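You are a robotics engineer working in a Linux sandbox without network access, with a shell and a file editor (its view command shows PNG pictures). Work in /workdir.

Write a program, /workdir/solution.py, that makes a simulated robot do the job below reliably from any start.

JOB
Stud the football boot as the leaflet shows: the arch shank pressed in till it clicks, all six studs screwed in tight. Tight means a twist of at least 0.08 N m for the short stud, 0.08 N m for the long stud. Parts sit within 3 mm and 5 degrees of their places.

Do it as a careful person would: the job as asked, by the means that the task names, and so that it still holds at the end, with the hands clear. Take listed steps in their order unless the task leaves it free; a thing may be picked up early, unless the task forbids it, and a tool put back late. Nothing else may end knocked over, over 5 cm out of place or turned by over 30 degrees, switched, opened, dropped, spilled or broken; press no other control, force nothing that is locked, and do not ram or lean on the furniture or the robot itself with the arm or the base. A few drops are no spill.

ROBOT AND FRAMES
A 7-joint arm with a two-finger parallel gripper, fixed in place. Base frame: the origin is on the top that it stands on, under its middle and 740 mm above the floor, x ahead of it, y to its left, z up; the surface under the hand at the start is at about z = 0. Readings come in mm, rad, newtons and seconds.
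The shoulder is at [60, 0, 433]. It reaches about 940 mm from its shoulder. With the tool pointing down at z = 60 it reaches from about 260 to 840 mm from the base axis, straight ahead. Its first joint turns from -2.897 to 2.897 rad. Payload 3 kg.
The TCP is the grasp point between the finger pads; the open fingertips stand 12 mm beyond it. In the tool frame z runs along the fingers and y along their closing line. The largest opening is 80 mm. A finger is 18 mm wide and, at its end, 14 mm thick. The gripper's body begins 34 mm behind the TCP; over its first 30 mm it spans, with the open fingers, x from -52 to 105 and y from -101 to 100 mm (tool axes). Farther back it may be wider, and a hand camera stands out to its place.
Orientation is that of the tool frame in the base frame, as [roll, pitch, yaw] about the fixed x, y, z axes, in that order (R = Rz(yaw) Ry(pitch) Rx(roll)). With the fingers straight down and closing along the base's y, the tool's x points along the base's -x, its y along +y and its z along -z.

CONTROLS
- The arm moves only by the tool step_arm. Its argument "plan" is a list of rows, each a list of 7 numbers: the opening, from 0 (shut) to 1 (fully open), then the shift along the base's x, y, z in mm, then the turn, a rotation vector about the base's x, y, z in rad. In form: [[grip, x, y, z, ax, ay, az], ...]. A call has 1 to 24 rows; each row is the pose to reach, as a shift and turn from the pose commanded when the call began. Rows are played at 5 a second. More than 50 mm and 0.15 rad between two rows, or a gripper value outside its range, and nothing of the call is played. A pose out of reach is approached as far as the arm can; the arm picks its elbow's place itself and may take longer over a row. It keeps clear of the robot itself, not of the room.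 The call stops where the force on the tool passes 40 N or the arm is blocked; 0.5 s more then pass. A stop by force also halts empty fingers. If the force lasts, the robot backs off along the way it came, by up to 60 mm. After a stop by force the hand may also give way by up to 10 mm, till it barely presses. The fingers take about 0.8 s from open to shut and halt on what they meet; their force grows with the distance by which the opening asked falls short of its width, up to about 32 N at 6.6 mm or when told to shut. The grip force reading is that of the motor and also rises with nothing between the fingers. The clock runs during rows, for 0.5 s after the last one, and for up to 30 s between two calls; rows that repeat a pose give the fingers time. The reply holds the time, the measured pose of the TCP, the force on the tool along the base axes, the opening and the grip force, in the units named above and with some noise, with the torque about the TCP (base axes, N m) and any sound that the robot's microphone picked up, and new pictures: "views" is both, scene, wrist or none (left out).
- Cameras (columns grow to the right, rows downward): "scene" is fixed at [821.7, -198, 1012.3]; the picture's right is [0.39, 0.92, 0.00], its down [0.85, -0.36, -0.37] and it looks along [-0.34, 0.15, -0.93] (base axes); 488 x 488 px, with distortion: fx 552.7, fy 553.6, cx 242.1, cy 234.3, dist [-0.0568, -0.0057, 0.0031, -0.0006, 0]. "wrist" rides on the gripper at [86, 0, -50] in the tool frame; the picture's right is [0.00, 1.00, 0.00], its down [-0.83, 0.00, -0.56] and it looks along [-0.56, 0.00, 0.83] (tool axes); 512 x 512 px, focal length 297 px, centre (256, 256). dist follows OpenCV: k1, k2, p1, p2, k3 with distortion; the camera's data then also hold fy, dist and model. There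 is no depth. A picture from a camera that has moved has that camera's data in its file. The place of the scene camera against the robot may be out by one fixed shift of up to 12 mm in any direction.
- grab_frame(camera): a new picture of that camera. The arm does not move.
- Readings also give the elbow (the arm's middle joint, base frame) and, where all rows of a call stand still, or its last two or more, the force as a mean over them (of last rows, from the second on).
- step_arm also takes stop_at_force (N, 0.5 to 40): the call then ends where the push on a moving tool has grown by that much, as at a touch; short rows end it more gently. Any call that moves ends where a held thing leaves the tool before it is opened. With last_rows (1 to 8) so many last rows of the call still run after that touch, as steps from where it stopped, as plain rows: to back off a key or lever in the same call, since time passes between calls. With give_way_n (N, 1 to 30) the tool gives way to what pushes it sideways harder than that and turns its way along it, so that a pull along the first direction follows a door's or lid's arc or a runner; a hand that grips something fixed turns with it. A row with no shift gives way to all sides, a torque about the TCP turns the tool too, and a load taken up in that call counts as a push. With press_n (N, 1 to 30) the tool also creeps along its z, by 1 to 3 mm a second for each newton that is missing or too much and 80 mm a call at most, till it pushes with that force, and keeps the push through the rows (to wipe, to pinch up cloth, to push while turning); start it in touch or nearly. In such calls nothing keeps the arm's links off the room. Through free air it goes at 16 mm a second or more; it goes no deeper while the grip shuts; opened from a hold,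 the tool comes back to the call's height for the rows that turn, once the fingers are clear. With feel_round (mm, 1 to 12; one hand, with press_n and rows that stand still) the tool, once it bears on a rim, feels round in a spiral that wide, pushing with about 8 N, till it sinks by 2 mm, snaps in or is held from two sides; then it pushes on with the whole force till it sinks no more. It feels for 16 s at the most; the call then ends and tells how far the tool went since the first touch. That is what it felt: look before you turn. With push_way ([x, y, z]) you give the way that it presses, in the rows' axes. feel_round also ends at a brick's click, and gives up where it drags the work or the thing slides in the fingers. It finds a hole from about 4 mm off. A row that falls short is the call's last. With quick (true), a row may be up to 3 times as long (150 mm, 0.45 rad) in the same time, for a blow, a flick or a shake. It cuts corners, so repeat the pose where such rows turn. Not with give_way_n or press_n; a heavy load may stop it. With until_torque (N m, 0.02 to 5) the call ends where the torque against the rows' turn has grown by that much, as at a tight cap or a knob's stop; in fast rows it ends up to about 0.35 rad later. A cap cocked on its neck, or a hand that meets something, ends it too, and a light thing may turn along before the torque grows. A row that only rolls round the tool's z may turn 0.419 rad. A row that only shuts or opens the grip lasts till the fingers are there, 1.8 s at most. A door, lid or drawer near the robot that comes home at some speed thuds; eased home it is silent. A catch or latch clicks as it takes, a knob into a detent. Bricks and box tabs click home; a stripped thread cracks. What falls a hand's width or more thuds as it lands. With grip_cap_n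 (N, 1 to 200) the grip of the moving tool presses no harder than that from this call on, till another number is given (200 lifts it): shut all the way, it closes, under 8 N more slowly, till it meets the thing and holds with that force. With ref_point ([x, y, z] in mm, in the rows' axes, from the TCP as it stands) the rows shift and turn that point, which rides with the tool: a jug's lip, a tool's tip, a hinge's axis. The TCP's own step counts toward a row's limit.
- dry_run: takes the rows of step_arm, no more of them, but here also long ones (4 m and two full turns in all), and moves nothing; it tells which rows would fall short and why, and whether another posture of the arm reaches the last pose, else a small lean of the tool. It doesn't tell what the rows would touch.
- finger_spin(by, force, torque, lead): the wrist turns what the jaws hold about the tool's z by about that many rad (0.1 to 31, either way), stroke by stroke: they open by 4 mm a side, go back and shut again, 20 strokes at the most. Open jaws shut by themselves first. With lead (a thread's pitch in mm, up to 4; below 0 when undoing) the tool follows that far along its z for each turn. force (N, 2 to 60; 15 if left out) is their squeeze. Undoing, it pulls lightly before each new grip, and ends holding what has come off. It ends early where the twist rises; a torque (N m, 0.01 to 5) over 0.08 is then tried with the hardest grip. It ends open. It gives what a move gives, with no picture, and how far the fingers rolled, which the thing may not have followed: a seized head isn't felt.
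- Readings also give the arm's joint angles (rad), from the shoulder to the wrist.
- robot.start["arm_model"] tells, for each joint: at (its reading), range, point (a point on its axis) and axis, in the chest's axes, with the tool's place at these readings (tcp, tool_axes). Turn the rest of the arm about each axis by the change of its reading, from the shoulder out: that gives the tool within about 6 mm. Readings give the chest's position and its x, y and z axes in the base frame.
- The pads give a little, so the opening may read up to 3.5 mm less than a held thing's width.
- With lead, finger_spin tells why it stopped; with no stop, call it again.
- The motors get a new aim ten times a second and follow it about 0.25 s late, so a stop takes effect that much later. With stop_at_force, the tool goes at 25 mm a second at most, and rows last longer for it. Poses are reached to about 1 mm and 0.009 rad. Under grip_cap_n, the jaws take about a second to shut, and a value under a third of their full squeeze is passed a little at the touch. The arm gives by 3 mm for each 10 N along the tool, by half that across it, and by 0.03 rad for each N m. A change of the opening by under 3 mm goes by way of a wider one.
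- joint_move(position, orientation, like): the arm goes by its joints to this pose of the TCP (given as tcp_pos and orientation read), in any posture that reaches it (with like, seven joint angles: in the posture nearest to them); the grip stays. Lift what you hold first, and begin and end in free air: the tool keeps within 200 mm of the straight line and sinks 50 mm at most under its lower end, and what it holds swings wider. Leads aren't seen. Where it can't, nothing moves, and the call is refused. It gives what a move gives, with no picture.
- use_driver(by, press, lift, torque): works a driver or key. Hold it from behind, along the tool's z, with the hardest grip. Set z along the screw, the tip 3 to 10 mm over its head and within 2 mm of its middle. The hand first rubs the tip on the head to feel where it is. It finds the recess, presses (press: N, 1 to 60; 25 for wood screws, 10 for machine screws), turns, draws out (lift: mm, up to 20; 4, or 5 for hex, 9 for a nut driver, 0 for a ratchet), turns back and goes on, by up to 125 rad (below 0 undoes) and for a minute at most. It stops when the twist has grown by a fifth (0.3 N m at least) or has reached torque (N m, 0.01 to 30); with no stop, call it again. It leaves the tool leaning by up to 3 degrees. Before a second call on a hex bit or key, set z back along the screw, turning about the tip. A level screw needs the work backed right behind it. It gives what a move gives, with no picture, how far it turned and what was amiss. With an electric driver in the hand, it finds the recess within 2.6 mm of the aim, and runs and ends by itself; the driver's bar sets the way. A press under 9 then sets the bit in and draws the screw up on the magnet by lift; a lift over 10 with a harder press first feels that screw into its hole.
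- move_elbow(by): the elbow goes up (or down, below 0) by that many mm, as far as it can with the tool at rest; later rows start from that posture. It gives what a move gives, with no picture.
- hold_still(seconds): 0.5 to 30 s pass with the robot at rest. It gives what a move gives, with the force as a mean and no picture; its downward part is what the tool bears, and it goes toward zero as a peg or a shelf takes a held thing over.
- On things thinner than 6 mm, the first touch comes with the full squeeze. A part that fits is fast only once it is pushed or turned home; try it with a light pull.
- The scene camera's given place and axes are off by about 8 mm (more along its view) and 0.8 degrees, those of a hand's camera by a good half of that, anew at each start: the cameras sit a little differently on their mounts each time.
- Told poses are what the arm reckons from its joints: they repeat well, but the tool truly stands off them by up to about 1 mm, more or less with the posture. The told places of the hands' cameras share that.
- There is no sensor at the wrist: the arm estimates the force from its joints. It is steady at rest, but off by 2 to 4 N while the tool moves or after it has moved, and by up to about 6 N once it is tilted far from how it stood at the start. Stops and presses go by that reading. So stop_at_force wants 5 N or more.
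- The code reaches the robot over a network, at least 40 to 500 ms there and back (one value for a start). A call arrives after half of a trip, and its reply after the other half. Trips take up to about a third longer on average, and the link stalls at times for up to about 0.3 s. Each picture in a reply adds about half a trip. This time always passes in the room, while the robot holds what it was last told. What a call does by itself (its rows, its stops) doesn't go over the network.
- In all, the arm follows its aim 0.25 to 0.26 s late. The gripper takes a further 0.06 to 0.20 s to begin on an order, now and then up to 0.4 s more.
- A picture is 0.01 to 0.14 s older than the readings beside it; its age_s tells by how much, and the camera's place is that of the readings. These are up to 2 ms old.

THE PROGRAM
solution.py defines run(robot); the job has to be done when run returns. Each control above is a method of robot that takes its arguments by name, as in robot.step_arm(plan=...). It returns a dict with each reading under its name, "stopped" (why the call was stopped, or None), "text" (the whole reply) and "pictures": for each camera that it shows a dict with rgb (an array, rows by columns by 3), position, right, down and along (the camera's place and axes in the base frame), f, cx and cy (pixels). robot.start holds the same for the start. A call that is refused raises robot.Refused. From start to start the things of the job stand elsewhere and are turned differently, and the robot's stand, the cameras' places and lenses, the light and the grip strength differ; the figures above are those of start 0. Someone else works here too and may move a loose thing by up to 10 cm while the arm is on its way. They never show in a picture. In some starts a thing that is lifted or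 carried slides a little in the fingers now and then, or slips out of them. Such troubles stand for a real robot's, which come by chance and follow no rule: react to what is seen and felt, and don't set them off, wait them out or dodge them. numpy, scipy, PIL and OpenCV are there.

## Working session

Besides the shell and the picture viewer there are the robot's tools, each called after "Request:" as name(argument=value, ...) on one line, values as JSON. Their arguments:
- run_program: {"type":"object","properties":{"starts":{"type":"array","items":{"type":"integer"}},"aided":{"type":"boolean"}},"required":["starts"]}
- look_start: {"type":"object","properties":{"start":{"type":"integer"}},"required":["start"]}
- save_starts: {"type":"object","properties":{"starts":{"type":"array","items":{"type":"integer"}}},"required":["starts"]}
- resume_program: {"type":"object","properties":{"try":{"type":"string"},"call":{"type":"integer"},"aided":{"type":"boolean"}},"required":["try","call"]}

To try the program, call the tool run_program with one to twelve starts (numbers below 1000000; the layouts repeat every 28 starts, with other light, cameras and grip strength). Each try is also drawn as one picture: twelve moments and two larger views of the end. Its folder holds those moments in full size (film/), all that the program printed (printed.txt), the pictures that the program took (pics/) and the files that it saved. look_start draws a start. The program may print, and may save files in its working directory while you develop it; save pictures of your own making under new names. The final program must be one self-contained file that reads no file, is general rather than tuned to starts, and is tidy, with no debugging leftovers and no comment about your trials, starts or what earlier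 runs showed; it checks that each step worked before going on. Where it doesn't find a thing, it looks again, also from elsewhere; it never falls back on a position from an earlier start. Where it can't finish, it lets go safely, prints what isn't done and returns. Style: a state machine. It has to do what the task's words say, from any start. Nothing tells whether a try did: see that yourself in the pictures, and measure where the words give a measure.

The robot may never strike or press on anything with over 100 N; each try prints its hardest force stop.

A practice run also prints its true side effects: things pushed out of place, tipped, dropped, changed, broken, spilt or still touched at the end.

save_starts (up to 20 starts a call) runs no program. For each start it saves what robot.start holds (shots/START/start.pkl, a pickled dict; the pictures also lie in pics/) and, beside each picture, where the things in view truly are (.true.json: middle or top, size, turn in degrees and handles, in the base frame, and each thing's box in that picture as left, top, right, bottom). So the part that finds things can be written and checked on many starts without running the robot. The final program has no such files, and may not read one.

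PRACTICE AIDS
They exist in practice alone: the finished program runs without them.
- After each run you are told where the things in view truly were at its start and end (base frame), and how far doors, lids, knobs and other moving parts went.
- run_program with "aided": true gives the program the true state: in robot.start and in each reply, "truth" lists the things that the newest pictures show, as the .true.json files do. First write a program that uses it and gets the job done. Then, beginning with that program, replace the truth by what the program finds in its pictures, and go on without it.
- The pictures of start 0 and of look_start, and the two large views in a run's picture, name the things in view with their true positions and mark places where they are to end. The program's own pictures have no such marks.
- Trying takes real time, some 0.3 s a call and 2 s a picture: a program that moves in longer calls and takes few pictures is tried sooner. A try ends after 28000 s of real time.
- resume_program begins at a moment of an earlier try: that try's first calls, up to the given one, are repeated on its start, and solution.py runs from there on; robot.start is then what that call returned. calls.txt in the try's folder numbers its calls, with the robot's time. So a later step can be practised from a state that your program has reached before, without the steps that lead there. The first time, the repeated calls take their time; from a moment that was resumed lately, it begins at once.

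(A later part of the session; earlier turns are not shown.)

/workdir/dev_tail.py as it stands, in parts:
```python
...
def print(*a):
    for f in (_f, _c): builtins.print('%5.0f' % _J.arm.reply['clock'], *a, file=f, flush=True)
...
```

```bash
cd /workdir; for d in $(ls -d runs/* | tail -5); do echo == $d; grep -vE "found|pick lean|survey" $d/notes.txt | cut -c1-250 | head -42; done | head -120
```

```text
== runs/021_start112
  111   true hold error [ 0.2 -0.1 -0.5] tilt 0 vs 0 w 16.6
  118   ref long stud [-78.2  13.2  16.4]
  122    side ref y+1.8/-2 y-1.6/+0 y-0.2/-1 z 16.20
  132   off 3.5 depth 0.10 [3.91 1.11] [0.4, 0.1, 1.0]
  132 STOP 68 ['_insert', 'run', 'run', '<module>'] stopped in row 4: it sank and bears again, or is held from two sides; the commanded pose is now the measured o [-77.   20.   15.5] [ 0.7   0.25 -0.4   2.78  0.65  0.17  0.46]
  139   felt 6.2s depth 0.90 [ 1.51 -0.99] [2.3, 1.0, 0.9] 16.6 stopped in row 4: it sank and bears again, or is held from two sides; the commanded pose is now the measured one ['mean force', "joints allow a turn about the tool's z of", 'the tool wen
  146    side after y+0.0/-4 y+0.0/+2 y+0.0/+0 x+0.0/-5 x+0.0/+6 x+0.1/+0 z 15.60
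  146   true hold error [ 1.6  0.3 -0.6] tilt 0 vs 1 w 16.6
  151   result [ 0.5  0.5 11.2] 0
  198 STOP 102 ['slide', 'grip', 'run', 'run'] stopped in row 7: the held thing left the tool; the commanded pose is now the measured one [-122.6  130.   -63.8] [ 0.52  0.55 -0.13  2.72 -0.48 -0.14 -0.51]
  208 LAY_DOWN: the long stud has slipped out of the fingers
  286   true hold error [-0.6  0.5  0.1] tilt 1 vs 0 w 16.6
  296   ref long stud [-78.2 -14.4  16.5]
  300    side ref y+2.3/-1 y-1.4/-1 y+0.7/+1 z 16.40
  310   off 0.0 depth 0.20 [-0.01 -0.09] [-0.5, 0.2, 1.5]
  319    side first y+0.0/-6 y+0.0/+5 y+0.0/-0 x+0.0/-5 x+0.0/+6 x+0.0/-1 z 16.30
  319 STOP 167 ['_insert', 'run', 'run', '<module>'] stopped in row 4: it sank and bears again, or is held from two sides; the commanded pose is now the measured o [-78.5 -21.5  16.1] [ 0.03  0.21  0.01  2.84  0.01  0.09 -0.75]
  324   felt 5.5s depth 0.40 [-0.01 -0.19] [-0.8, 0.9, 2.0] 16.6 stopped in row 4: it sank and bears again, or is held from two sides; the commanded pose is now the measured one ['mean force', "joints allow a turn about the tool's z of", 'the tool we
  332    side after y+0.1/-5 y+0.0/+4 y+0.0/-0 x+0.1/-4 x-0.1/+4 x-0.1/-0 z 16.10
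  332   true hold error [-1.   0.2 -0.1] tilt 0 vs 0 w 16.6
  336   result [ 0.6  0.8 11.2] 0
  382   true hold error [-0.3  0.7  0.5] tilt 0 vs 0 w 16.3
  392   ref short stud [25.5 19.4 16.8]
  396    side ref y+2.4/-1 y-1.2/+0 y+0.1/-1 z 17.00
  406   off 3.5 depth -0.10 [-1.3  -3.64] [0.5, 0.7, 2.9]
  406 STOP 216 ['_insert', 'run', 'run', '<module>'] stopped in row 4: it sank and bears again, or is held from two sides; the commanded pose is now the measured o [25.2 27.5 15.1] [ 0.17  0.37 -0.03  2.51  0.02  0.26  0.39]
  414   felt 8.1s depth 1.70 [-0.8   0.46] [0.9, 0.1, 4.8] 16.3 stopped in row 4: it sank and bears again, or is held from two sides; the commanded pose is now the measured one ['mean force', "joints allow a turn about the tool's z of", 'the tool wen
  422    side after y+0.0/-5 y-0.1/+4 y+0.0/-1 x+0.0/-5 x+0.0/+6 x+0.0/+0 z 15.10
  422   true hold error [-0.7  0.4  0.3] tilt 0 vs 0 w 16.3
  426   result [-0.   0.7  8.2] 0
  476 GRIP: the short stud is not where it was
  495 ABSENT short stud [  59.2   90.9 -117.4] t0 155 Terr [91.7  3.8  0.2] t180
  550   true hold error [-0.3  0.7 -0.3] tilt 0 vs 0 w 16.6
  558   ref short stud [72.1 13.4 16. ]
  562    side ref y+2.4/+0 y-1.6/+1 y+0.3/+0 z 16.00
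  572   off 4.5 depth 0.00 [-0.54  4.92] [1.3, 1.9, 2.5]
  572 STOP 297 ['_insert', 'run', 'run', '<module>'] stopped in row 4: it sank and bears again, or is held from two sides; the commanded pose is now the measured o [72.2 21.1 15.7] [ 0.01  0.45  0.09  2.48  0.05  0.01 -0.22]
  581   felt 9.3s depth 0.30 [0.26 0.32] [0.3, 1.5, 2.1] 16.6 stopped in row 4: it sank and bears again, or is held from two sides; the commanded pose is now the measured one ['mean force', "joints allow a turn about the tool's z of", 'the tool went 
  589    side after y+0.0/-5 y+0.0/+4 y+0.0/-1 x+0.1/-7 x+0.0/+5 x+0.1/+1 z 15.70
  589   true hold error [0.4 0.4 1. ] tilt 0 vs 0 w 16.3
  593   result [-0.1  0.7  8.2] 0
  669   true hold error [ 0.9  0.2 -1. ] tilt 0 vs 0 w 16.1
== runs/021_start114
  110   true hold error [-0.1  0.5  0.1] tilt 1 vs 0 w 16.9
  118   ref long stud [-77.5  13.6  17.1]
  121    side ref y+1.4/-0 y-2.5/+2 y-0.8/+2 z 17.30
  126   off 0.0 depth 0.20 [-0.83  0.8 ] [-1.6, -1.0, 1.3]
  131    side first y+0.0/-6 y-0.1/+3 y+0.0/-2 x+0.0/-2 x-0.1/+6 x-0.1/+0 z 16.80
  131 STOP 84 ['_insert', 'run', 'run', '<module>'] stopped in row 4: it sank and bears again, or is held from two sides; the commanded pose is now the measured o [-79.7  20.8  16.7] [-1.16  0.2  -0.01  2.86  0.05  0.08  0.34]
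  137   felt 5.8s depth 0.40 [-0.93  0.7 ] [2.0, -0.1, 0.5] 16.4 stopped in row 4: it sank and bears again, or is held from two sides; the commanded pose is now the measured one ['mean force', "joints allow a turn about the tool's z of", 'the tool we
  143    side after y+0.1/-7 y+0.0/+7 y+0.0/+0 x+0.1/-7 x+0.0/+3 x+0.0/-3 z 16.60
  143   true hold error [-0.8  0.6  0.1] tilt 0 vs 0 w 16.4
  146   result [-0.2 -0.3 11.5] 0
  185   true hold error [-0.6  0.5 -0.7] tilt 0 vs 0 w 16.6
  193   ref long stud [-78.  -13.9  16.4]
  196    side ref y+1.3/-1 y-2.3/-0 y-0.5/+0 z 16.40
  204   off 3.5 depth -0.10 [-0.39 -3.22] [0.9, -0.5, 0.6]
  204 STOP 134 ['_insert', 'run', 'run', '<module>'] stopped in row 4: it sank and bears again, or is held from two sides; the commanded pose is now the measured o [-78.5 -22.1  16.1] [-1.26  0.23 -0.03  2.8   0.05  0.11  0.24]
  210   felt 5.8s depth 0.30 [-0.59 -0.52] [1.9, -0.5, 0.8] 16.9 stopped in row 4: it sank and bears again, or is held from two sides; the commanded pose is now the measured one ['mean force', "joints allow a turn about the tool's z of", 'the tool we
  216    side after y+0.0/-6 y-0.1/+7 y+0.0/-0 x+0.0/-7 x-0.1/+6 x-0.1/+1 z 16.10
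  216   true hold error [ 0.4  0.3 -0.4] tilt 0 vs 0 w 16.9
  219   result [-0.1 -0.4 11.5] 0
  258   true hold error [-1.4 -0.2 -1.7] tilt 91 vs 90 w 18.7
  270   laid [ -40.  -220.  -117.2] t90
  308   true hold error [ 0.1 -0.2 -0.4] tilt 1 vs 0 w 16.4
  316   ref short stud [27.2 12.3 16.3]
  318    side ref y+1.2/-1 y-2.5/-1 y-0.4/-1 z 16.30
  326   off 2.5 depth -0.20 [ 0.08 -2.4 ] [0.3, 1.5, 2.7]
  326 STOP 213 ['_insert', 'run', 'run', '<module>'] stopped in row 4: it sank and bears again, or is held from two sides; the commanded pose is now the measured o [27.4 18.3 14.7] [-1.63  0.78  0.27  1.91  0.49  1.44 -2.73]
  333   felt 6.6s depth 1.60 [-1.42 -0.7 ] [1.5, 0.6, 2.4] 16.4 stopped in row 4: it sank and bears again, or is held from two sides; the commanded pose is now the measured one ['mean force', "joints allow a turn about the tool's z of", 'the tool wen
  339    side after y+0.1/-6 y+0.0/+6 y+0.0/+1 x+0.0/-4 x-0.1/+4 x+0.0/+1 z 14.70
  339   true hold error [ 75.7  73.9 138.5] tilt 0 vs 0 w 16.4
  342   result [ -96.3   71.4 -117.5] 0
  391   true hold error [-0.3 -0.1  0.2] tilt 0 vs 0 w 16.6
  397   ref short stud [76.1 13.6 17.4]
  400    side ref y+1.9/-0 y-2.3/+1 y-0.1/-0 z 17.30
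  406   off 3.5 depth -0.10 [-3.12 -0.24] [0.7, -0.2, 1.7]
  406 STOP 265 ['_insert', 'run', 'run', '<module>'] stopped in row 4: it sank and bears again, or is held from two sides; the commanded pose is now the measured o [74.6 20.2 15.8] [-1.2   0.52  0.15  2.14 -0.23  0.84 -3.22]
  412   felt 6.0s depth 1.60 [-1.32  0.06] [0.9, 0.4, 1.2] 16.4 stopped in row 4: it sank and bears again, or is held from two sides; the commanded pose is now the measured one ['mean force', "joints allow a turn about the tool's z of", 'the tool wen
  417    side after y+0.0/-5 y+0.0/+5 y+0.0/-0 x+0.0/-7 x+0.0/+5 x+0.0/-0 z 15.80
  417   true hold error [-0.1  0.1  0.2] tilt 0 vs 0 w 16.4
  420   result [-1.2 -1.   8.5] 0
  461   true hold error [ 0.6  0.2 -0.1] tilt 0 vs 0 w 16.1
  465   ref arch shank [-27.4   8.2  17.6]
  468    side ref y+2.4/-0 y-1.5/+0 y+0.3/-0 z 17.50
== runs/021_start116
  100   true hold error [0.1 0.5 0.5] tilt 0 vs 0 w 16.6
  108   ref long stud [-78.4  13.7  16.8]
  111    side ref y+2.0/-1 y-1.9/-1 y+0.1/-2 z 16.60
  120   off 3.5 depth 0.20 [3.4  0.39] [-2.1, -0.4, 0.4]
  120 STOP 77 ['_insert', 'run', 'run', '<module>'] stopped in row 4: it sank and bears again, or is held from two sides; the commanded pose is now the measured o [-78.6  21.2  16. ] [-0.23  0.25  0.03  2.74 -0.05  0.14 -2.  ]
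  125   felt 5.5s depth 0.80 [0.1  0.19] [-1.1, -0.6, 1.4] 16.8 stopped in row 4: it sank and bears again, or is held from two sides; the commanded pose is now the measured one ['mean force', "joints allow a turn about the tool's z of", 'the tool wen
  131    side after y+0.0/-5 y+0.0/+6 y+0.0/+1 x+0.0/-7 x+0.0/+5 x-0.1/-1 z 16.00
  131   true hold error [0.6 0.5 0.2] tilt 0 vs 0 w 16.8
  134   result [ 0.2 -0.4 10.8] 0
  173   true hold error [ 1.2  0.  -1. ] tilt 1 vs 0 w 17.2
  181   ref long stud [-72.7 -15.5  15.3]
  184    side ref y+2.2/-0 y-2.2/-1 y+0.0/-1 z 15.50
  192   off 0.0 depth 0.00 [-0.25  0.66] [-1.9, -1.4, 0.3]
  199    side first y+0.1/-7 y+0.0/+4 y+0.0/+1 x+0.0/-4 x+0.0/+7 x+0.0/+2 z 15.30
  199 STOP 131 ['_insert', 'run', 'run', '<module>'] stopped in row 4: it sank and bears again, or is held from two sides; the commanded pose is now the measured o [-78.2 -21.1  15.3] [-0.28  0.23  0.    2.73  0.21  0.31  0.3 ]
  204   felt 5.6s depth 0.00 [-0.25  0.56] [0.0, 0.4, -0.1] 16.8 stopped in row 4: it sank and bears again, or is held from two sides; the commanded pose is now the measured one ['mean force', "joints allow a turn about the tool's z of", 'the tool we
  210    side after y+0.1/-5 y+0.0/+5 y+0.0/-0 x+0.1/-4 x+0.0/+3 x+0.0/-1 z 15.30
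  210   true hold error [ 0.  -0.1 -0.4] tilt 0 vs 0 w 16.8
  214   result [-0.5  0.1 10.8] 0
  261   true hold error [-0.1 -0.7 -0.2] tilt 0 vs 0 w 16.8
  269   ref short stud [24.7 18.1 16.3]
  272    side ref y+1.7/+0 y-2.1/+0 y+0.1/+1 z 16.20
  281   off 3.5 depth 0.00 [-1.02 -3.24] [-1.3, -1.7, 0.3]
  281 STOP 182 ['_insert', 'run', 'run', '<module>'] stopped in row 4: it sank and bears again, or is held from two sides; the commanded pose is now the measured o [24.  24.6 14.6] [-0.61  0.44  0.15  2.56 -0.54 -0.12 -3.07]
  288   felt 7.4s depth 1.70 [-1.32 -0.24] [-1.2, 0.2, 1.8] 16.8 stopped in row 4: it sank and bears again, or is held from two sides; the commanded pose is now the measured one ['mean force', "joints allow a turn about the tool's z of", 'the tool we
  294    side after y+0.0/-4 y-0.1/+5 y+0.0/+1 x+0.1/-5 x+0.0/+6 x+0.0/+2 z 14.70
  294   true hold error [ 1.  -0.5  0.3] tilt 0 vs 0 w 16.6
  298   result [-0.4 -0.   7.8] 0
  333   true hold error [ 0.4 -0.1  0.6] tilt 0 vs 0 w 16.8
  342   ref short stud [73.  13.8 16.4]
  345    side ref y+2.0/+1 y-2.5/+2 y-0.5/+1 z 16.30
  350   off 4.5 depth 0.20 [0.49 4.44] [-0.7, 1.8, 0.9]
  350 STOP 225 ['_insert', 'run', 'run', '<module>'] stopped in row 4: it sank and bears again, or is held from two sides; the commanded pose is now the measured o [72.4 21.5 14.7] [-0.32  0.46 -0.04  2.32  0.04  0.36  0.93]
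```

```bash
cd /workdir && cat runs/021_*/notes.txt | grep -E "  off |felt|side after|side first|result|ref " | python3 -c "
import sys,re
line=''
for l in sys.stdin:
    l=l[6:].strip()
    if l.startswith('ref'): print(line); line=l[4:10]
    elif l.startswith('off'): line+=' '+l[:20]
    elif l.startswith('felt'): line+=' | '+re.sub(r'\[[-\d., ]*,[-\d., ]*\]','',l.split('stopped')[0])+l.split(':')[1][:22] if ':' in l else l[:70]
    elif l.startswith('side'): line+=' | '+' '.join(x.split('/')[0] for x in l.split()[2:4]+l.split()[5:7])
    else: line+=' | '+l[7:]
print(line)"; grep -h felt runs/021_start112/notes.txt | head -1 | cut -c200-; grep -hE "STOP|HEARD|: the" runs/021_*/notes.txt | grep -v "it sank" | cut -c1-220
```

```text
long s | y+1.8 y-1.6 z 16.20 off 3.5 depth 0.10 [ | felt 6.2s depth 0.90 [ 1.51 -0.99]  16.6  it sank and bears aga | y+0.0 y+0.0 x+0.0 x+0.0 | [ 0.5  0.5 11.2] 0
long s | y+2.3 y-1.4 z 16.40 off 0.0 depth 0.20 [ | y+0.0 y+0.0 x+0.0 x+0.0 | felt 5.5s depth 0.40 [-0.01 -0.19]  16.6  it sank and bears aga | y+0.1 y+0.0 x+0.1 x-0.1 | [ 0.6  0.8 11.2] 0
short  | y+2.4 y-1.2 z 17.00 off 3.5 depth -0.10  | felt 8.1s depth 1.70 [-0.8   0.46]  16.3  it sank and bears aga | y+0.0 y-0.1 x+0.0 x+0.0 | [-0.   0.7  8.2] 0
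short  | y+2.4 y-1.6 z 16.00 off 4.5 depth 0.00 [ | felt 9.3s depth 0.30 [0.26 0.32]  16.6  it sank and bears aga | y+0.0 y+0.0 x+0.1 x+0.0 | [-0.1  0.7  8.2] 0
arch s | y+2.4 y-1.5 z 16.50 off 4.5 depth 0.00 [ | felt 9.4s depth 3.10 [0.42 0.21]  16.1  it sank and bears aga | y+0.5 y-0.2 x+0.7 x-0.7 | [0.2 0.6 3.2] 0
long s | y+1.4 y-2.5 z 17.30 off 0.0 depth 0.20 [ | y+0.0 y-0.1 x+0.0 x-0.1 | felt 5.8s depth 0.40 [-0.93  0.7 ]  16.4  it sank and bears aga | y+0.1 y+0.0 x+0.1 x+0.0 | [-0.2 -0.3 11.5] 0
long s | y+1.3 y-2.3 z 16.40 off 3.5 depth -0.10  | felt 5.8s depth 0.30 [-0.59 -0.52]  16.9  it sank and bears aga | y+0.0 y-0.1 x+0.0 x-0.1 | [-0.1 -0.4 11.5] 0
short  | y+1.2 y-2.5 z 16.30 off 2.5 depth -0.20  | felt 6.6s depth 1.60 [-1.42 -0.7 ]  16.4  it sank and bears aga | y+0.1 y+0.0 x+0.0 x-0.1 | [ -96.3   71.4 -117.5] 0
short  | y+1.9 y-2.3 z 17.30 off 3.5 depth -0.10  | felt 6.0s depth 1.60 [-1.32  0.06]  16.4  it sank and bears aga | y+0.0 y+0.0 x+0.0 x+0.0 | [-1.2 -1.   8.5] 0
arch s | y+2.4 y-1.5 z 17.50 off 4.5 depth 0.10 [ | felt 9.9s depth 4.10 [-0.81 -0.46]  16.1  it sank and bears aga | y+0.1 y+0.0 x+0.1 x+0.0 | [ 0.2 -0.8  2.5] 0
long s | y+2.0 y-1.9 z 16.60 off 3.5 depth 0.20 [ | felt 5.5s depth 0.80 [0.1  0.19]  16.8  it sank and bears aga | y+0.0 y+0.0 x+0.0 x+0.0 | [ 0.2 -0.4 10.8] 0
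long s | y+2.2 y-2.2 z 15.50 off 0.0 depth 0.00 [ | y+0.1 y+0.0 x+0.0 x+0.0 | felt 5.6s depth 0.00 [-0.25  0.56]  16.8  it sank and bears aga | y+0.1 y+0.0 x+0.1 x+0.0 | [-0.5  0.1 10.8] 0
short  | y+1.7 y-2.1 z 16.20 off 3.5 depth 0.00 [ | felt 7.4s depth 1.70 [-1.32 -0.24]  16.8  it sank and bears aga | y+0.0 y-0.1 x+0.1 x+0.0 | [-0.4 -0.   7.8] 0
short  | y+2.0 y-2.5 z 16.30 off 4.5 depth 0.20 [ | felt 8.2s depth 1.70 [-0.21  0.84]  16.8  it sank and bears aga | y+0.0 y+0.0 x+0.1 x+0.1 | [-0.2 -0.4  7.8] 0
arch s | y+2.3 y-1.3 z 16.70 off 4.5 depth 0.00 [ | felt 6.7s depth 4.20 [-0.29 -0.08]  16.4  it sank and bears aga | y+0.0 y-0.1 x+0.1 x+0.0 | [-0.2 -0.2  1.8] 0
long s | y+1.2 y-2.5 z 16.60 off 2.5 depth 0.10 [ | felt 6.3s depth 0.20 [ 0.96 -0.19]  16.5  it sank and bears aga | y+0.0 y-0.1 x+0.0 x-0.0 | [ 0.6 -0.3 11.2] 0
long s | y+0.8 y-2.9 z 16.50 off 3.5 depth -0.30  | felt 3.9s depth -0.40 [-0.34  1.11]  16.6  it sank and bears aga | y+0.0 y-0.1 x+0.1 x+0.0 | [ 0.6  0.  11.2] 0
short  | y+1.4 y-1.8 z 17.50 off 4.5 depth -0.10  | felt 8.6s depth 1.60 [-0.94  0.26]  16.6  it sank and bears aga | y+0.0 y-0.1 x+0.1 x+0.0 | [ 0.1 -0.3  8.2] 0
short  | y+2.5 y-1.4 z 16.30 off 3.5 depth -0.30  | felt 8.0s depth 1.50 [0.13 1.61]  16.6  it sank and bears aga | y+0.1 y-0.0 x+0.0 x+0.0 | [-0.1 -0.4  8.2] 0
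arch s | y+2.3 y-2.3 z 17.00 off 0.0 depth 2.80 [ | y+1.0 y-0.5 x+0.6 x-0.5 | felt 10.0s depth 2.40 [ 0.49 -1.19]  16.1  the force on the tool | y+0.4 y-1.2 x+0.3 x-0.8 | [ 0.3 -0.3  3.2] 0
long s | y+1.5 y-2.7 z 16.90 off 2.5 depth -0.10  | felt 3.6s depth 0.00 [-0.18 -1.  ]  16.5  it sank and bears aga | y+0.0 y-0.1 x+0.1 x+0.0 | [ 0.  -0.9 11.1] 0
long s | y+2.3 y-1.9 z 16.90 off 4.5 depth -0.10  | felt 5.1s depth 0.00 [-0.51 -1.  ]  16.5  it sank and bears aga | y+0.1 y+0.0 x+0.1 x+0.0 | [ 0.1 -0.6 11.1] 0
short  | y+1.9 y-2.3 z 17.30 off 3.5 depth 0.10 [ | felt 8.9s depth 1.40 [ 0.13 -0.47]  16.5  it sank and bears aga | y+0.0 y+0.0 x+0.0 x+0.0 | [-0.5 -0.8  8.1] 0
short  | y+2.2 y-1.8 z 16.90 off 3.5 depth 0.10 [ | felt 6.7s depth 1.50 [-0.23  0.95]  16.5  it sank and bears aga | y+0.1 y+0.0 x+0.0 x+0.0 | [-0.6 -0.8  8.1] 0
arch s | y+2.0 y-2.4 z 17.70 off 0.0 depth 0.80 [ | y+1.1 y-1.1 x+2.1 x-0.3 | felt 2.9s depth 3.80 [-0.55 -0.72]  15.8  it sank and bears aga | y+0.0 y-0.1 x+0.0 x+0.0 | [-0.2 -0.8  2.1] 0
 allow a turn about the tool's z of", 'the tool went since the first touch', 'stopped in row 4']
  198 STOP 102 ['slide', 'grip', 'run', 'run'] stopped in row 7: the held thing left the tool; the commanded pose is now the measured one [-122.6  130.   -63.8] [ 0.52  0.55 -0.13  2.72 -0.48 -0.14 -0.51]
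  208 LAY_DOWN: the long stud has slipped out of the fingers
  476 GRIP: the short stud is not where it was
  472 HEARD ['_insert', 'run', 'run'] ['heard: snap'] snap
  444 HEARD ['_insert', 'run', 'run'] ['heard: snap'] snap
  461 STOP 286 ['_insert', 'run', 'run', '<module>'] stopped in row 4: the force on the tool passed its limit at 40 N (the readings are from after the stop); the c [-29.7  -0.2  14.5] [ 1.01  0.44 -0.48  2.6  -0.35 -0.1 
  471   felt 10.0s depth 2.40 [ 0.49 -1.19] [-0.5, 0.8, 0.1] 16.1 stopped in row 4: the force on the tool passed its limit at 40 N (the readings are from after the stop); the commanded pose is now the measured one ['mean
  522 HEARD ['_insert', 'run', 'run'] ['heard: snap'] snap
```

```bash
cd /workdir && wc -l src/*.py dev_tail.py && cat build.sh && cat src/10_geometry.py src/20_arm.py
```

```text
  158 src/10_geometry.py
  277 src/20_arm.py
   71 src/30_things.py
  165 src/40_camera.py
  195 src/50_parts.py
   58 src/55_survey.py
  293 src/60_plan.py
  396 src/70_job.py
   71 dev_tail.py
 1684 total
#!/bin/bash
cd /workdir; if [ "$1" = final ]; then cat src/*.py > solution.py; else cat src/*.py dev_tail.py $1 > solution.py; fi; python3 -m py_compile solution.py; wc -l solution.py
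"""Stud a football boot: press the arch shank in, then screw in the short and the long studs.

Lengths are in mm and angles in rad. A tool pose is a TCP position and a matrix of the tool's axes.
"""
from dataclasses import dataclass, replace
from enum import Enum, auto
from itertools import islice, product

import cv2
import numpy as np
from scipy.optimize import least_squares
from scipy.spatial.transform import Rotation

UP = np.array([0.0, 0.0, 1.0])
FULL_OPENING, FINGERTIP = 80.0, 12.0


class Trouble(Exception):
    """A step did not work out."""


class NoWay(Trouble):
    """A move cannot be made; nothing was touched."""


# --------------------------------------------------------------------------------------------------
# Geometry
# --------------------------------------------------------------------------------------------------

def norm(v):
    return np.linalg.norm(v, axis=-1)


def unit(v):
    return v / np.maximum(norm(v), 1e-9)[..., None]


def turn(vector):
    """The matrix of a rotation vector (or of a stack of them)."""
    return Rotation.from_rotvec(vector).as_matrix()


def turn_between(start, end):
    """The rotation vector, in base axes, that takes one set of axes to another."""
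    return Rotation.from_matrix(end @ np.swapaxes(start, -1, -2)).as_rotvec()


def about_z(angle):
    return turn(np.multiply.outer(angle, UP))


def about_y(angle):
    return turn(np.multiply.outer(angle, [0.0, 1.0, 0.0]))


def apply(axes, vector):
    return np.einsum("...ij,...j->...i", axes, vector)


def apply_back(axes, vector):
    return np.einsum("...ji,...j->...i", axes, vector)


def heading(vector):
    return np.arctan2(vector[..., 1], vector[..., 0])


def combinations(*choices):
    return [a.ravel() for a in np.meshgrid(*choices, indexing="ij")]


def climb(score, trials, steps, rounds=6):
    """The best of some trial values, refined on ever finer grids; and its score."""
    around = np.stack(combinations(*[[0, -1, 1] if step else [0] for step in steps]), -1) * steps
    for finer in range(rounds + 1):
        scores = score(trials)
        best = trials[scores.argmax()]
        trials = best + around * 0.65 ** finer
    return best, scores.max()


def tool_axes(yaw, lean=0.0):
    """Fingers down with a level closing line; a positive lean raises the camera's side."""
    return about_z(yaw) @ np.diag([-1.0, 1.0, -1.0]) @ about_y(lean)


@dataclass
class Boxes:
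    """Oriented boxes, each grown all round by its radius."""
    centre: np.ndarray
    axes: np.ndarray
    half: np.ndarray
    radius: np.ndarray

    @staticmethod
    def of(*spans):
        """From rows of (x0, x1, y0, y1, z0, z1, radius)."""
        spans = np.array(spans, float).reshape(-1, 7)
        low, high = spans[:, 0:6:2], spans[:, 1:6:2]
        return Boxes((low + high) / 2, np.tile(np.eye(3), (len(spans), 1, 1)), (high - low) / 2, spans[:, 6])

    def placed(self, origin, axes):
        """Moved to a pose; a stack of poses gives a stack of sets."""
        origin, axes = np.asarray(origin, float)[..., None, :], axes[..., None, :, :]
        return Boxes(origin + apply(axes, self.centre), axes @ self.axes, self.half, self.radius)

    def only(self, which):
        return Boxes(self.centre[..., which, :], self.axes[..., which, :, :], self.half[which], self.radius[which])

    def grown(self, by):
        return Boxes(self.centre, self.axes, self.half, self.radius + by)

    def corners(self):
        signs = np.stack(combinations([-1, 1], [-1, 1], [-1, 1]), -1)
        reach = (self.half + self.radius[:, None])[:, None] * signs
        return self.centre[:, None] + apply(self.axes[:, None], reach)

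    def __add__(self, other):
        return Boxes(np.concatenate([self.centre, other.centre], -2), np.concatenate([self.axes, other.axes], -3),
                     np.concatenate([self.half, other.half]), np.concatenate([self.radius, other.radius]))

    def distance(self, points):
        """From each point to each box."""
        local = apply_back(self.axes, points[..., None, :] - self.centre)
        return norm(np.maximum(np.abs(local) - self.half, 0)) - self.radius

    def hide(self, eye, points):
        """Whether a box lies between the eye and each point."""
        hidden = np.zeros(np.broadcast_shapes(eye.shape, points.shape)[:-1], bool)
        for centre, axes, half in zip(self.centre, self.axes, self.half + self.radius[:, None]):
            start, way = (eye - centre) @ axes, (points - eye) @ axes + 1e-9
            first, second = (-half - start) / way, (half - start) / way
            enter, leave = np.minimum(first, second).max(-1), np.maximum(first, second).min(-1)
            hidden |= (enter < leave) & (leave > 0) & (enter < 1)
        return hidden


def clearance(movers, fixed, cap=40.0):
    """For each set in a stack of box sets: its least gap to the fixed boxes, by separating axes."""
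    gaps = np.full(len(movers.centre), float(cap))
    bound = norm(movers.half) + movers.radius
    n, a, b = np.nonzero(fixed.distance(movers.centre) - bound[:, None] < cap)
    axes_a, half_a, half_b = movers.axes[n, a], movers.half[a], fixed.half[b]
    axes_b = np.swapaxes(axes_a, 1, 2) @ fixed.axes[b]
    offset = apply_back(axes_a, fixed.centre[b] - movers.centre[n, a])
    on_b = offset
    for _ in range(3):
        on_a = np.clip(on_b, -half_a, half_a)
        on_b = offset + apply(axes_b, np.clip(apply_back(axes_b, on_a - offset), -half_b, half_b))
    faces_a, faces_b = np.broadcast_to(np.eye(3), axes_b.shape), np.swapaxes(axes_b, 1, 2)
    edges = np.cross(faces_a[:, :, None], faces_b[:, None]).reshape(-1, 9, 3)
    ways = unit(np.concatenate([faces_a, faces_b, edges, (on_b - on_a)[:, None]], 1))
    apart = np.abs(apply(ways, offset)) - apply(np.abs(ways), half_a) - apply(np.abs(ways @ axes_b), half_b)
    apart = np.where(norm(ways) > 0.5, apart, -np.inf).max(1)
    np.minimum.at(gaps, n, apart - movers.radius[a] - fixed.radius[b])
    return gaps


# --------------------------------------------------------------------------------------------------
# The arm: its shape, its kinematics and its moves
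# --------------------------------------------------------------------------------------------------

CAMERA_PLACE = np.array([86.0, 0.0, -50.0])
CAMERA_LOOK = np.array([-0.5623, 0.0, 0.8269])
HAND = Boxes.of(
    (-23, 23, -100, 100, -64, -35, 1),
    (-31, 31, -103, 100, -105, -64, 1),
    (-52, -24, -21, 21, -77, -45, 0),
    (-26, 26, -104, 101, -142, -105, 2),
    (-34, 34, -34, 34, -160, -115, 14),
) + Boxes.of((-8, 8, -13, 13, -34, -1, 0)).placed(CAMERA_PLACE, about_y(-0.597)) \
  + Boxes.of((0, 62, -5, 5, -5, 5, 2)).placed([28, 0, -88], about_y(-0.38))
# Per link: the joint whose point the boxes are measured from, with all joints at zero.
LINKS = {
    2: (3, Boxes.of((-40, 0, -55, 55, -60, 40, 75))),
    4: (4, Boxes.of((-17, 17, 75, 95, -150, 17, 47), (-10, 10, -10, 65, -260, -190, 57))),
    5: (4, Boxes.of((-92, 8, -16, 16, -42, 12, 50))),
}
STAND = Boxes.of((-203, 145, -131, 218, 68, 100, 0), (-30, 30, -30, 30, -50, 0, 88),
                 (-230, -130, 140, 240, 100, 1500, 0))
COLUMN = Boxes.of((0, 60, -10, 10, 100, 200, 87), (60, 60, 0, 0, 200, 433, 127))


def finger_boxes(opening, shut_to=None):
    """The fingers at an opening, or the space that they sweep as they shut from there."""
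    outer, inner = opening / 2, (shut_to or opening) / 2
    return Boxes.of(
        (-9, 9, inner, outer + 14, -7, 12, 0), (-10.5, 10.5, inner, outer + 26, -34, -7, 1),
        (-9, 9, -outer - 14, -inner, -7, 12, 0), (-10.5, 10.5, -outer - 26, -inner, -34, -7, 1))


def hand_boxes(opening):
    return HAND + finger_boxes(opening)


class Kinematics:
    """The arm's model, worked for whole stacks of postures at once."""
    LIMIT_MARGIN = 0.04

    def __init__(self, start):
        model, chest = start["arm_model"], np.array(start["chest position"], float)
        low, high = np.array(model["range"]).T
        self.low, self.high = low + self.LIMIT_MARGIN, high - self.LIMIT_MARGIN
        self.high[[3, 5]] = np.minimum(self.high[[3, 5]], [2.92, 2.4])
        self.point, self.axis = np.array(model["point"]) + chest, unit(np.array(model["axis"], float))
        self.tcp = np.array(model["tcp"]) + chest
        self.tool = Rotation.from_matrix(np.array(model["tool_axes"]).T).as_matrix()
        zero = -np.array([model["at"]])
        (self.tcp,), (self.tool,), (self.point,), (self.axis,) = self.forward(zero)
        self.shoulder = self.point[0]

    def frames(self, q):
        """The motion of each link away from the zero posture, as (shift, axes)."""
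        shift, axes, frames = np.zeros((len(q), 3)), np.eye(3), []
        for point, axis, angle in zip(self.point, self.axis, q.T[:, :, None, None]):
            skew = np.cross(np.eye(3), axis)
            pivot = axes @ point + shift
            axes = axes @ (np.eye(3) + np.sin(angle) * skew + (1 - np.cos(angle)) * (skew @ skew))
            shift = pivot - axes @ point
            frames.append((shift, axes))
        return frames

    def forward(self, q):
        """The TCP, the tool's axes, and each joint's point and axis."""
        frames = self.frames(q)
        points = np.stack([axes @ p + shift for p, (shift, axes) in zip(self.point, frames)], 1)
        ways = np.stack([axes @ a for a, (_, axes) in zip(self.axis, frames)], 1)
        shift, axes = frames[-1]
        return axes @ self.tcp + shift, axes @ self.tool, points, ways

    def link_boxes(self, q):
        frames = self.frames(q)
        sets = [boxes.placed(frames[link][1] @ self.point[joint] + frames[link][0], frames[link][1])
                for link, (joint, boxes) in LINKS.items()]
        return sum(sets[1:], sets[0])

    def strain(self, q):
        """How awkward a posture is (near a limit, elbow swung out), and the slope of that."""
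        under, over = np.maximum(self.low + 0.4 - q, 0), np.maximum(q - self.high + 0.4, 0)
        swing = q * [0, 0, 0.25, 0, 0.1, 0, 0]
        return (4 * (under ** 2 + over ** 2) + swing * q).sum(-1), 8 * (over - under) + 2 * swing

    def wrist_room(self, q):
        """How far the last joint can still turn either way."""
        return min(q[6] - self.low[6], self.high[6] - q[6])

    def solve(self, place, axes, q, rounds=45, relax=0.15):
        """Postures for poses, from the given ones on; and which of them get there."""
        q = np.clip(q, self.low, self.high)
        for i in range(rounds + 1):
            tcp, tool, points, ways = self.forward(q)
            error = np.concatenate([(place - tcp) / 300, turn_between(tool, axes)], -1)
            if i == rounds:
                return q, (norm(error[:, :3]) < 0.001) & (norm(error[:, 3:]) < 0.003)
            jacobian = np.concatenate([np.cross(ways, tcp[:, None] - points) / 300, ways], -1)
            drift = -self.strain(q)[1] * (relax if i < rounds - 10 else 0)
            free = np.ones_like(q)
            for _ in range(2):
                columns = jacobian * free[..., None]
                normal = np.swapaxes(columns, 1, 2) @ columns + (1e-4 + 0.02 * norm(error)[:, None, None]) * np.eye(6)
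                wanted = error - apply_back(columns, drift)
                step = drift * free + apply(columns, np.linalg.solve(normal, wanted[..., None])[..., 0])
                free = free * ~((q <= self.low) & (step < 0) | (q >= self.high) & (step > 0))
            q = np.clip(q + step * np.minimum(1, 0.5 / np.maximum(norm(step), 1e-9))[:, None], self.low, self.high)

    def postures(self, places, axes):
        """Several postures for each pose, as the pose's index and the joint angles."""
        swing, roll = combinations([0.0, -0.9, 0.9], [0.0, -1.9, 1.9])
        index = np.repeat(np.arange(len(places)), len(swing))
        places, axes = places[index], axes[index]
        seed = np.zeros((len(index), 7))
        seed[:, 2], seed[:, 4] = np.resize(swing, len(index)), np.resize(roll, len(index))
        seed[:, 0] = heading(places - 200 * axes[:, :, 2] - self.shoulder) - 0.8 * seed[:, 2]
        seed[:, [1, 3, 5]] = 0.4, 2.2, 0.6
        left = np.swapaxes(self.forward(seed)[1], 1, 2) @ axes
        spin = np.arctan2(left[:, 1, 0] - left[:, 0, 1], left[:, 0, 0] + left[:, 1, 1])
        middle = (self.low[6] + self.high[6]) / 2
        seed[:, 6] = middle + (spin - middle + np.pi) % (2 * np.pi) - np.pi
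        q, good = self.solve(places, axes, seed)
        good &= q[:, 3] > 0.55
        return index[good], q[good]

    def link_room(self, q, obstacles, cap=40.0):
        """The least gap between the links and the obstacles, or between the arm and its own column."""
        links = self.link_boxes(q)
        ends = links.only(slice(1, None)).grown(-40) + HAND.placed(*self.forward(q)[:2])
        return np.minimum(clearance(links, obstacles, cap), clearance(ends, COLUMN, cap))

    def room(self, q, opening, obstacles, cap=40.0):
        """The least gap round the whole arm."""
        hand = hand_boxes(opening).placed(*self.forward(q)[:2])
        return np.minimum(clearance(hand, obstacles, cap), self.link_room(q, obstacles, cap))


class Arm:
    """The robot's controls in terms of absolute poses, with the latest readings."""
    TRAVEL_GAP = 22.0

    def __init__(self, robot):
        self.robot, self.reply = robot, robot.start
        self.model = Kinematics(robot.start)
        self.grip, self.clicks = 1.0, 0
        self.random = np.random.default_rng(0)

    @property
    def place(self):
        return np.array(self.reply["tcp_pos"], float)

    @property
    def axes(self):
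        return Rotation.from_euler("xyz", self.reply["orientation"]).as_matrix()

    @property
    def q(self):
        return np.array(self.reply["joint angles"], float)

    @property
    def opening(self):
        return self.reply["gripper_width"]

    def call(self, control, **arguments):
        try:
            self.reply = getattr(self.robot, control)(**arguments)
        except self.robot.Refused as refusal:
            raise NoWay(f"{control} was refused: {refusal}") from None
        heard = self.reply["text"].partition("heard")[2].partition("\n")[0]
        self.clicks += "snap" in heard or "click" in heard
        return self.reply

    def rows(self, shifts, **options):
        return self.call("step_arm", plan=[[self.grip, *map(float, shift)] for shift in shifts], **options)

    def set_opening(self, opening):
        self.grip = float(opening) / FULL_OPENING
        self.rows(np.zeros((1, 6)))

    def shift_to(self, place, axes=None):
        return np.concatenate([place - self.place, turn_between(self.axes, self.axes if axes is None else axes)])

    def slide(self, place, axes=None, step=12.0, rest=0, **options):
        """Go straight to a pose, by so many mm a row."""
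        shift = self.shift_to(place, axes)
        count = int(np.clip(np.ceil(max(norm(shift[:3]) / step, norm(shift[3:]) / 0.1)), 1, 24 - rest))
        shares = np.minimum(np.arange(1, count + rest + 1) / count, 1)
        return self.rows(np.outer(shares, shift), **options)

    def settle(self, place, axes, within=0.35):
        """Work off what is left between the tool and a pose in free air."""
        for _ in range(4):
            if self.slide(place, axes, rest=2)["stopped"]:
                raise Trouble(f"the arm was stopped: {self.reply['stopped']}")
            if norm(place - self.place) < within:
                return
        if norm(place - self.place) > 1.5:
            raise Trouble("the arm does not get to its aim")

    def touch(self, place, axes, above, below, force=7):
        """Lower the tool through a place until it bears on something; the height that it gets to."""
        self.settle(place + above * UP, axes)
        self.slide(place - below * UP, axes, step=1, rest=1, stop_at_force=force)
        return self.place[2]

    def spin(self, by, lead, torque):
        """Turn what is between the fingers; how far they rolled and whether the twist reached the torque."""
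        reply = self.call("finger_spin", by=float(by), lead=lead, torque=torque)
        self.grip = self.opening / FULL_OPENING
        return reply["fingers rolled"], "rose to the torque" in (reply["stopped"] or "")

    def ease_off(self, obstacles):
        """Draw back a little, whichever way there is most room."""
        ways = 30 * unit(np.outer([1, 1, 0.1], UP) - np.outer([0, 1, 1], self.axes[:, 2]))
        hands = [hand_boxes(self.opening).placed(self.place + share * ways, np.tile(self.axes, (3, 1, 1)))
                 for share in (0.3, 1)]
        room = sum(clearance(hand, obstacles, 10) for hand in hands)
        self.slide(self.place + ways[room.argmax()], step=6, rest=1, stop_at_force=15)

    def leg_is_free(self, start, end, obstacles):
        """Whether a straight line in joint space keeps its distance, which may be less near its ends."""
        count = int(np.ceil(np.abs(end - start) @ [70, 70, 50, 50, 25, 30, 12])) + 2
        q = np.linspace(start, end, count)
        room = self.model.room(q, self.opening, obstacles, self.TRAVEL_GAP)
        tcp = self.model.forward(q)[0]
        gone = np.concatenate([[0], np.cumsum(norm(np.diff(tcp, axis=0)) + 30 * norm(np.diff(q, axis=0)))])
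        wanted = np.minimum(room[0] - 2 + 0.08 * gone, room[-1] - 2 + 0.08 * (gone[-1] - gone))
        return bool(np.all(room >= np.minimum(wanted, self.TRAVEL_GAP - 3)))

    def ways_out(self, q, obstacles):
        """Chains of postures that lead on from this one by drawing back and up."""
        tcp, tool = self.model.forward(q[None])[:2]
        back, up = combinations([0, 40, 90], [0, 40, 90, 160, 240])
        places = tcp - np.outer(back, tool[0, :, 2]) + np.outer(up, UP)
        raised, _ = self.model.solve(places, tool, np.tile(q, (len(places), 1)), rounds=15, relax=0)
        raised = raised[1:][self.model.room(raised[1:], self.opening, obstacles) >= self.TRAVEL_GAP]
        return [[q]] + [[q, r] for r in raised if self.leg_is_free(q, r, obstacles)]

    def route(self, goal, obstacles):
        """A short chain of postures from here to the goal, grown from both ends."""
        start = self.q
        if self.leg_is_free(start, goal, obstacles):
            return [goal]
        trees = self.ways_out(start, obstacles), self.ways_out(goal, obstacles)
        pairs = sorted(product(*trees), key=lambda pair: norm(pair[0][-1] - start) + norm(pair[1][-1] - goal))
        for out, back in pairs[1:80]:
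            if self.leg_is_free(out[-1], back[-1], obstacles):
                return out[1:] + back[::-1]
        for attempt in range(400):
            a, b = (tree[self.random.integers(len(tree))][-1] for tree in trees)
            via = a + (b - a) * self.random.uniform() + self.random.normal(0, 0.15 + attempt / 800, 7)
            via = np.clip(via - [0, 0.2, 0, 0, 0, 0, 0], self.model.low, self.model.high)
            if via[3] < 0.55 or self.model.room(via[None], self.opening, obstacles)[0] < self.TRAVEL_GAP:
                continue
            out, back = (next((chain + [via] for chain in sorted(tree, key=lambda chain: norm(chain[-1] - via))[:3]
                               if self.leg_is_free(chain[-1], via, obstacles)), None) for tree in trees)
            if out and back:
                return out[1:] + back[-2::-1]
            for tree, chain in zip(trees, (out, back)):
                tree += [chain] if chain else []
        raise NoWay("there is no free way for the arm")

    def travel(self, goal, obstacles):
        """Go to a posture round the obstacles, in legs short enough to be run as planned."""
        start = self.q
        for end in self.route(goal, obstacles):
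            count = int(np.ceil(np.max(np.abs(end - start) / [0.9, 0.7, 0.9, 0.9, 1.3, 1.0, 2.0]))) or 1
            for q in np.linspace(start, end, count + 1)[1:]:
                (place,), (axes,), (points,), _ = self.model.forward(q[None])
                self.call("joint_move", position=place.tolist(), like=q.tolist(),
                          orientation=Rotation.from_matrix(axes).as_euler("xyz").tolist())
                if self.reply["stopped"]:
                    raise Trouble(f"the arm was stopped: {self.reply['stopped']}")
                if norm(self.place - place) > 8 or norm(self.reply["elbow"] - points[3]) > 70:
                    raise NoWay("the arm took another posture than the one planned")
            start = end
```

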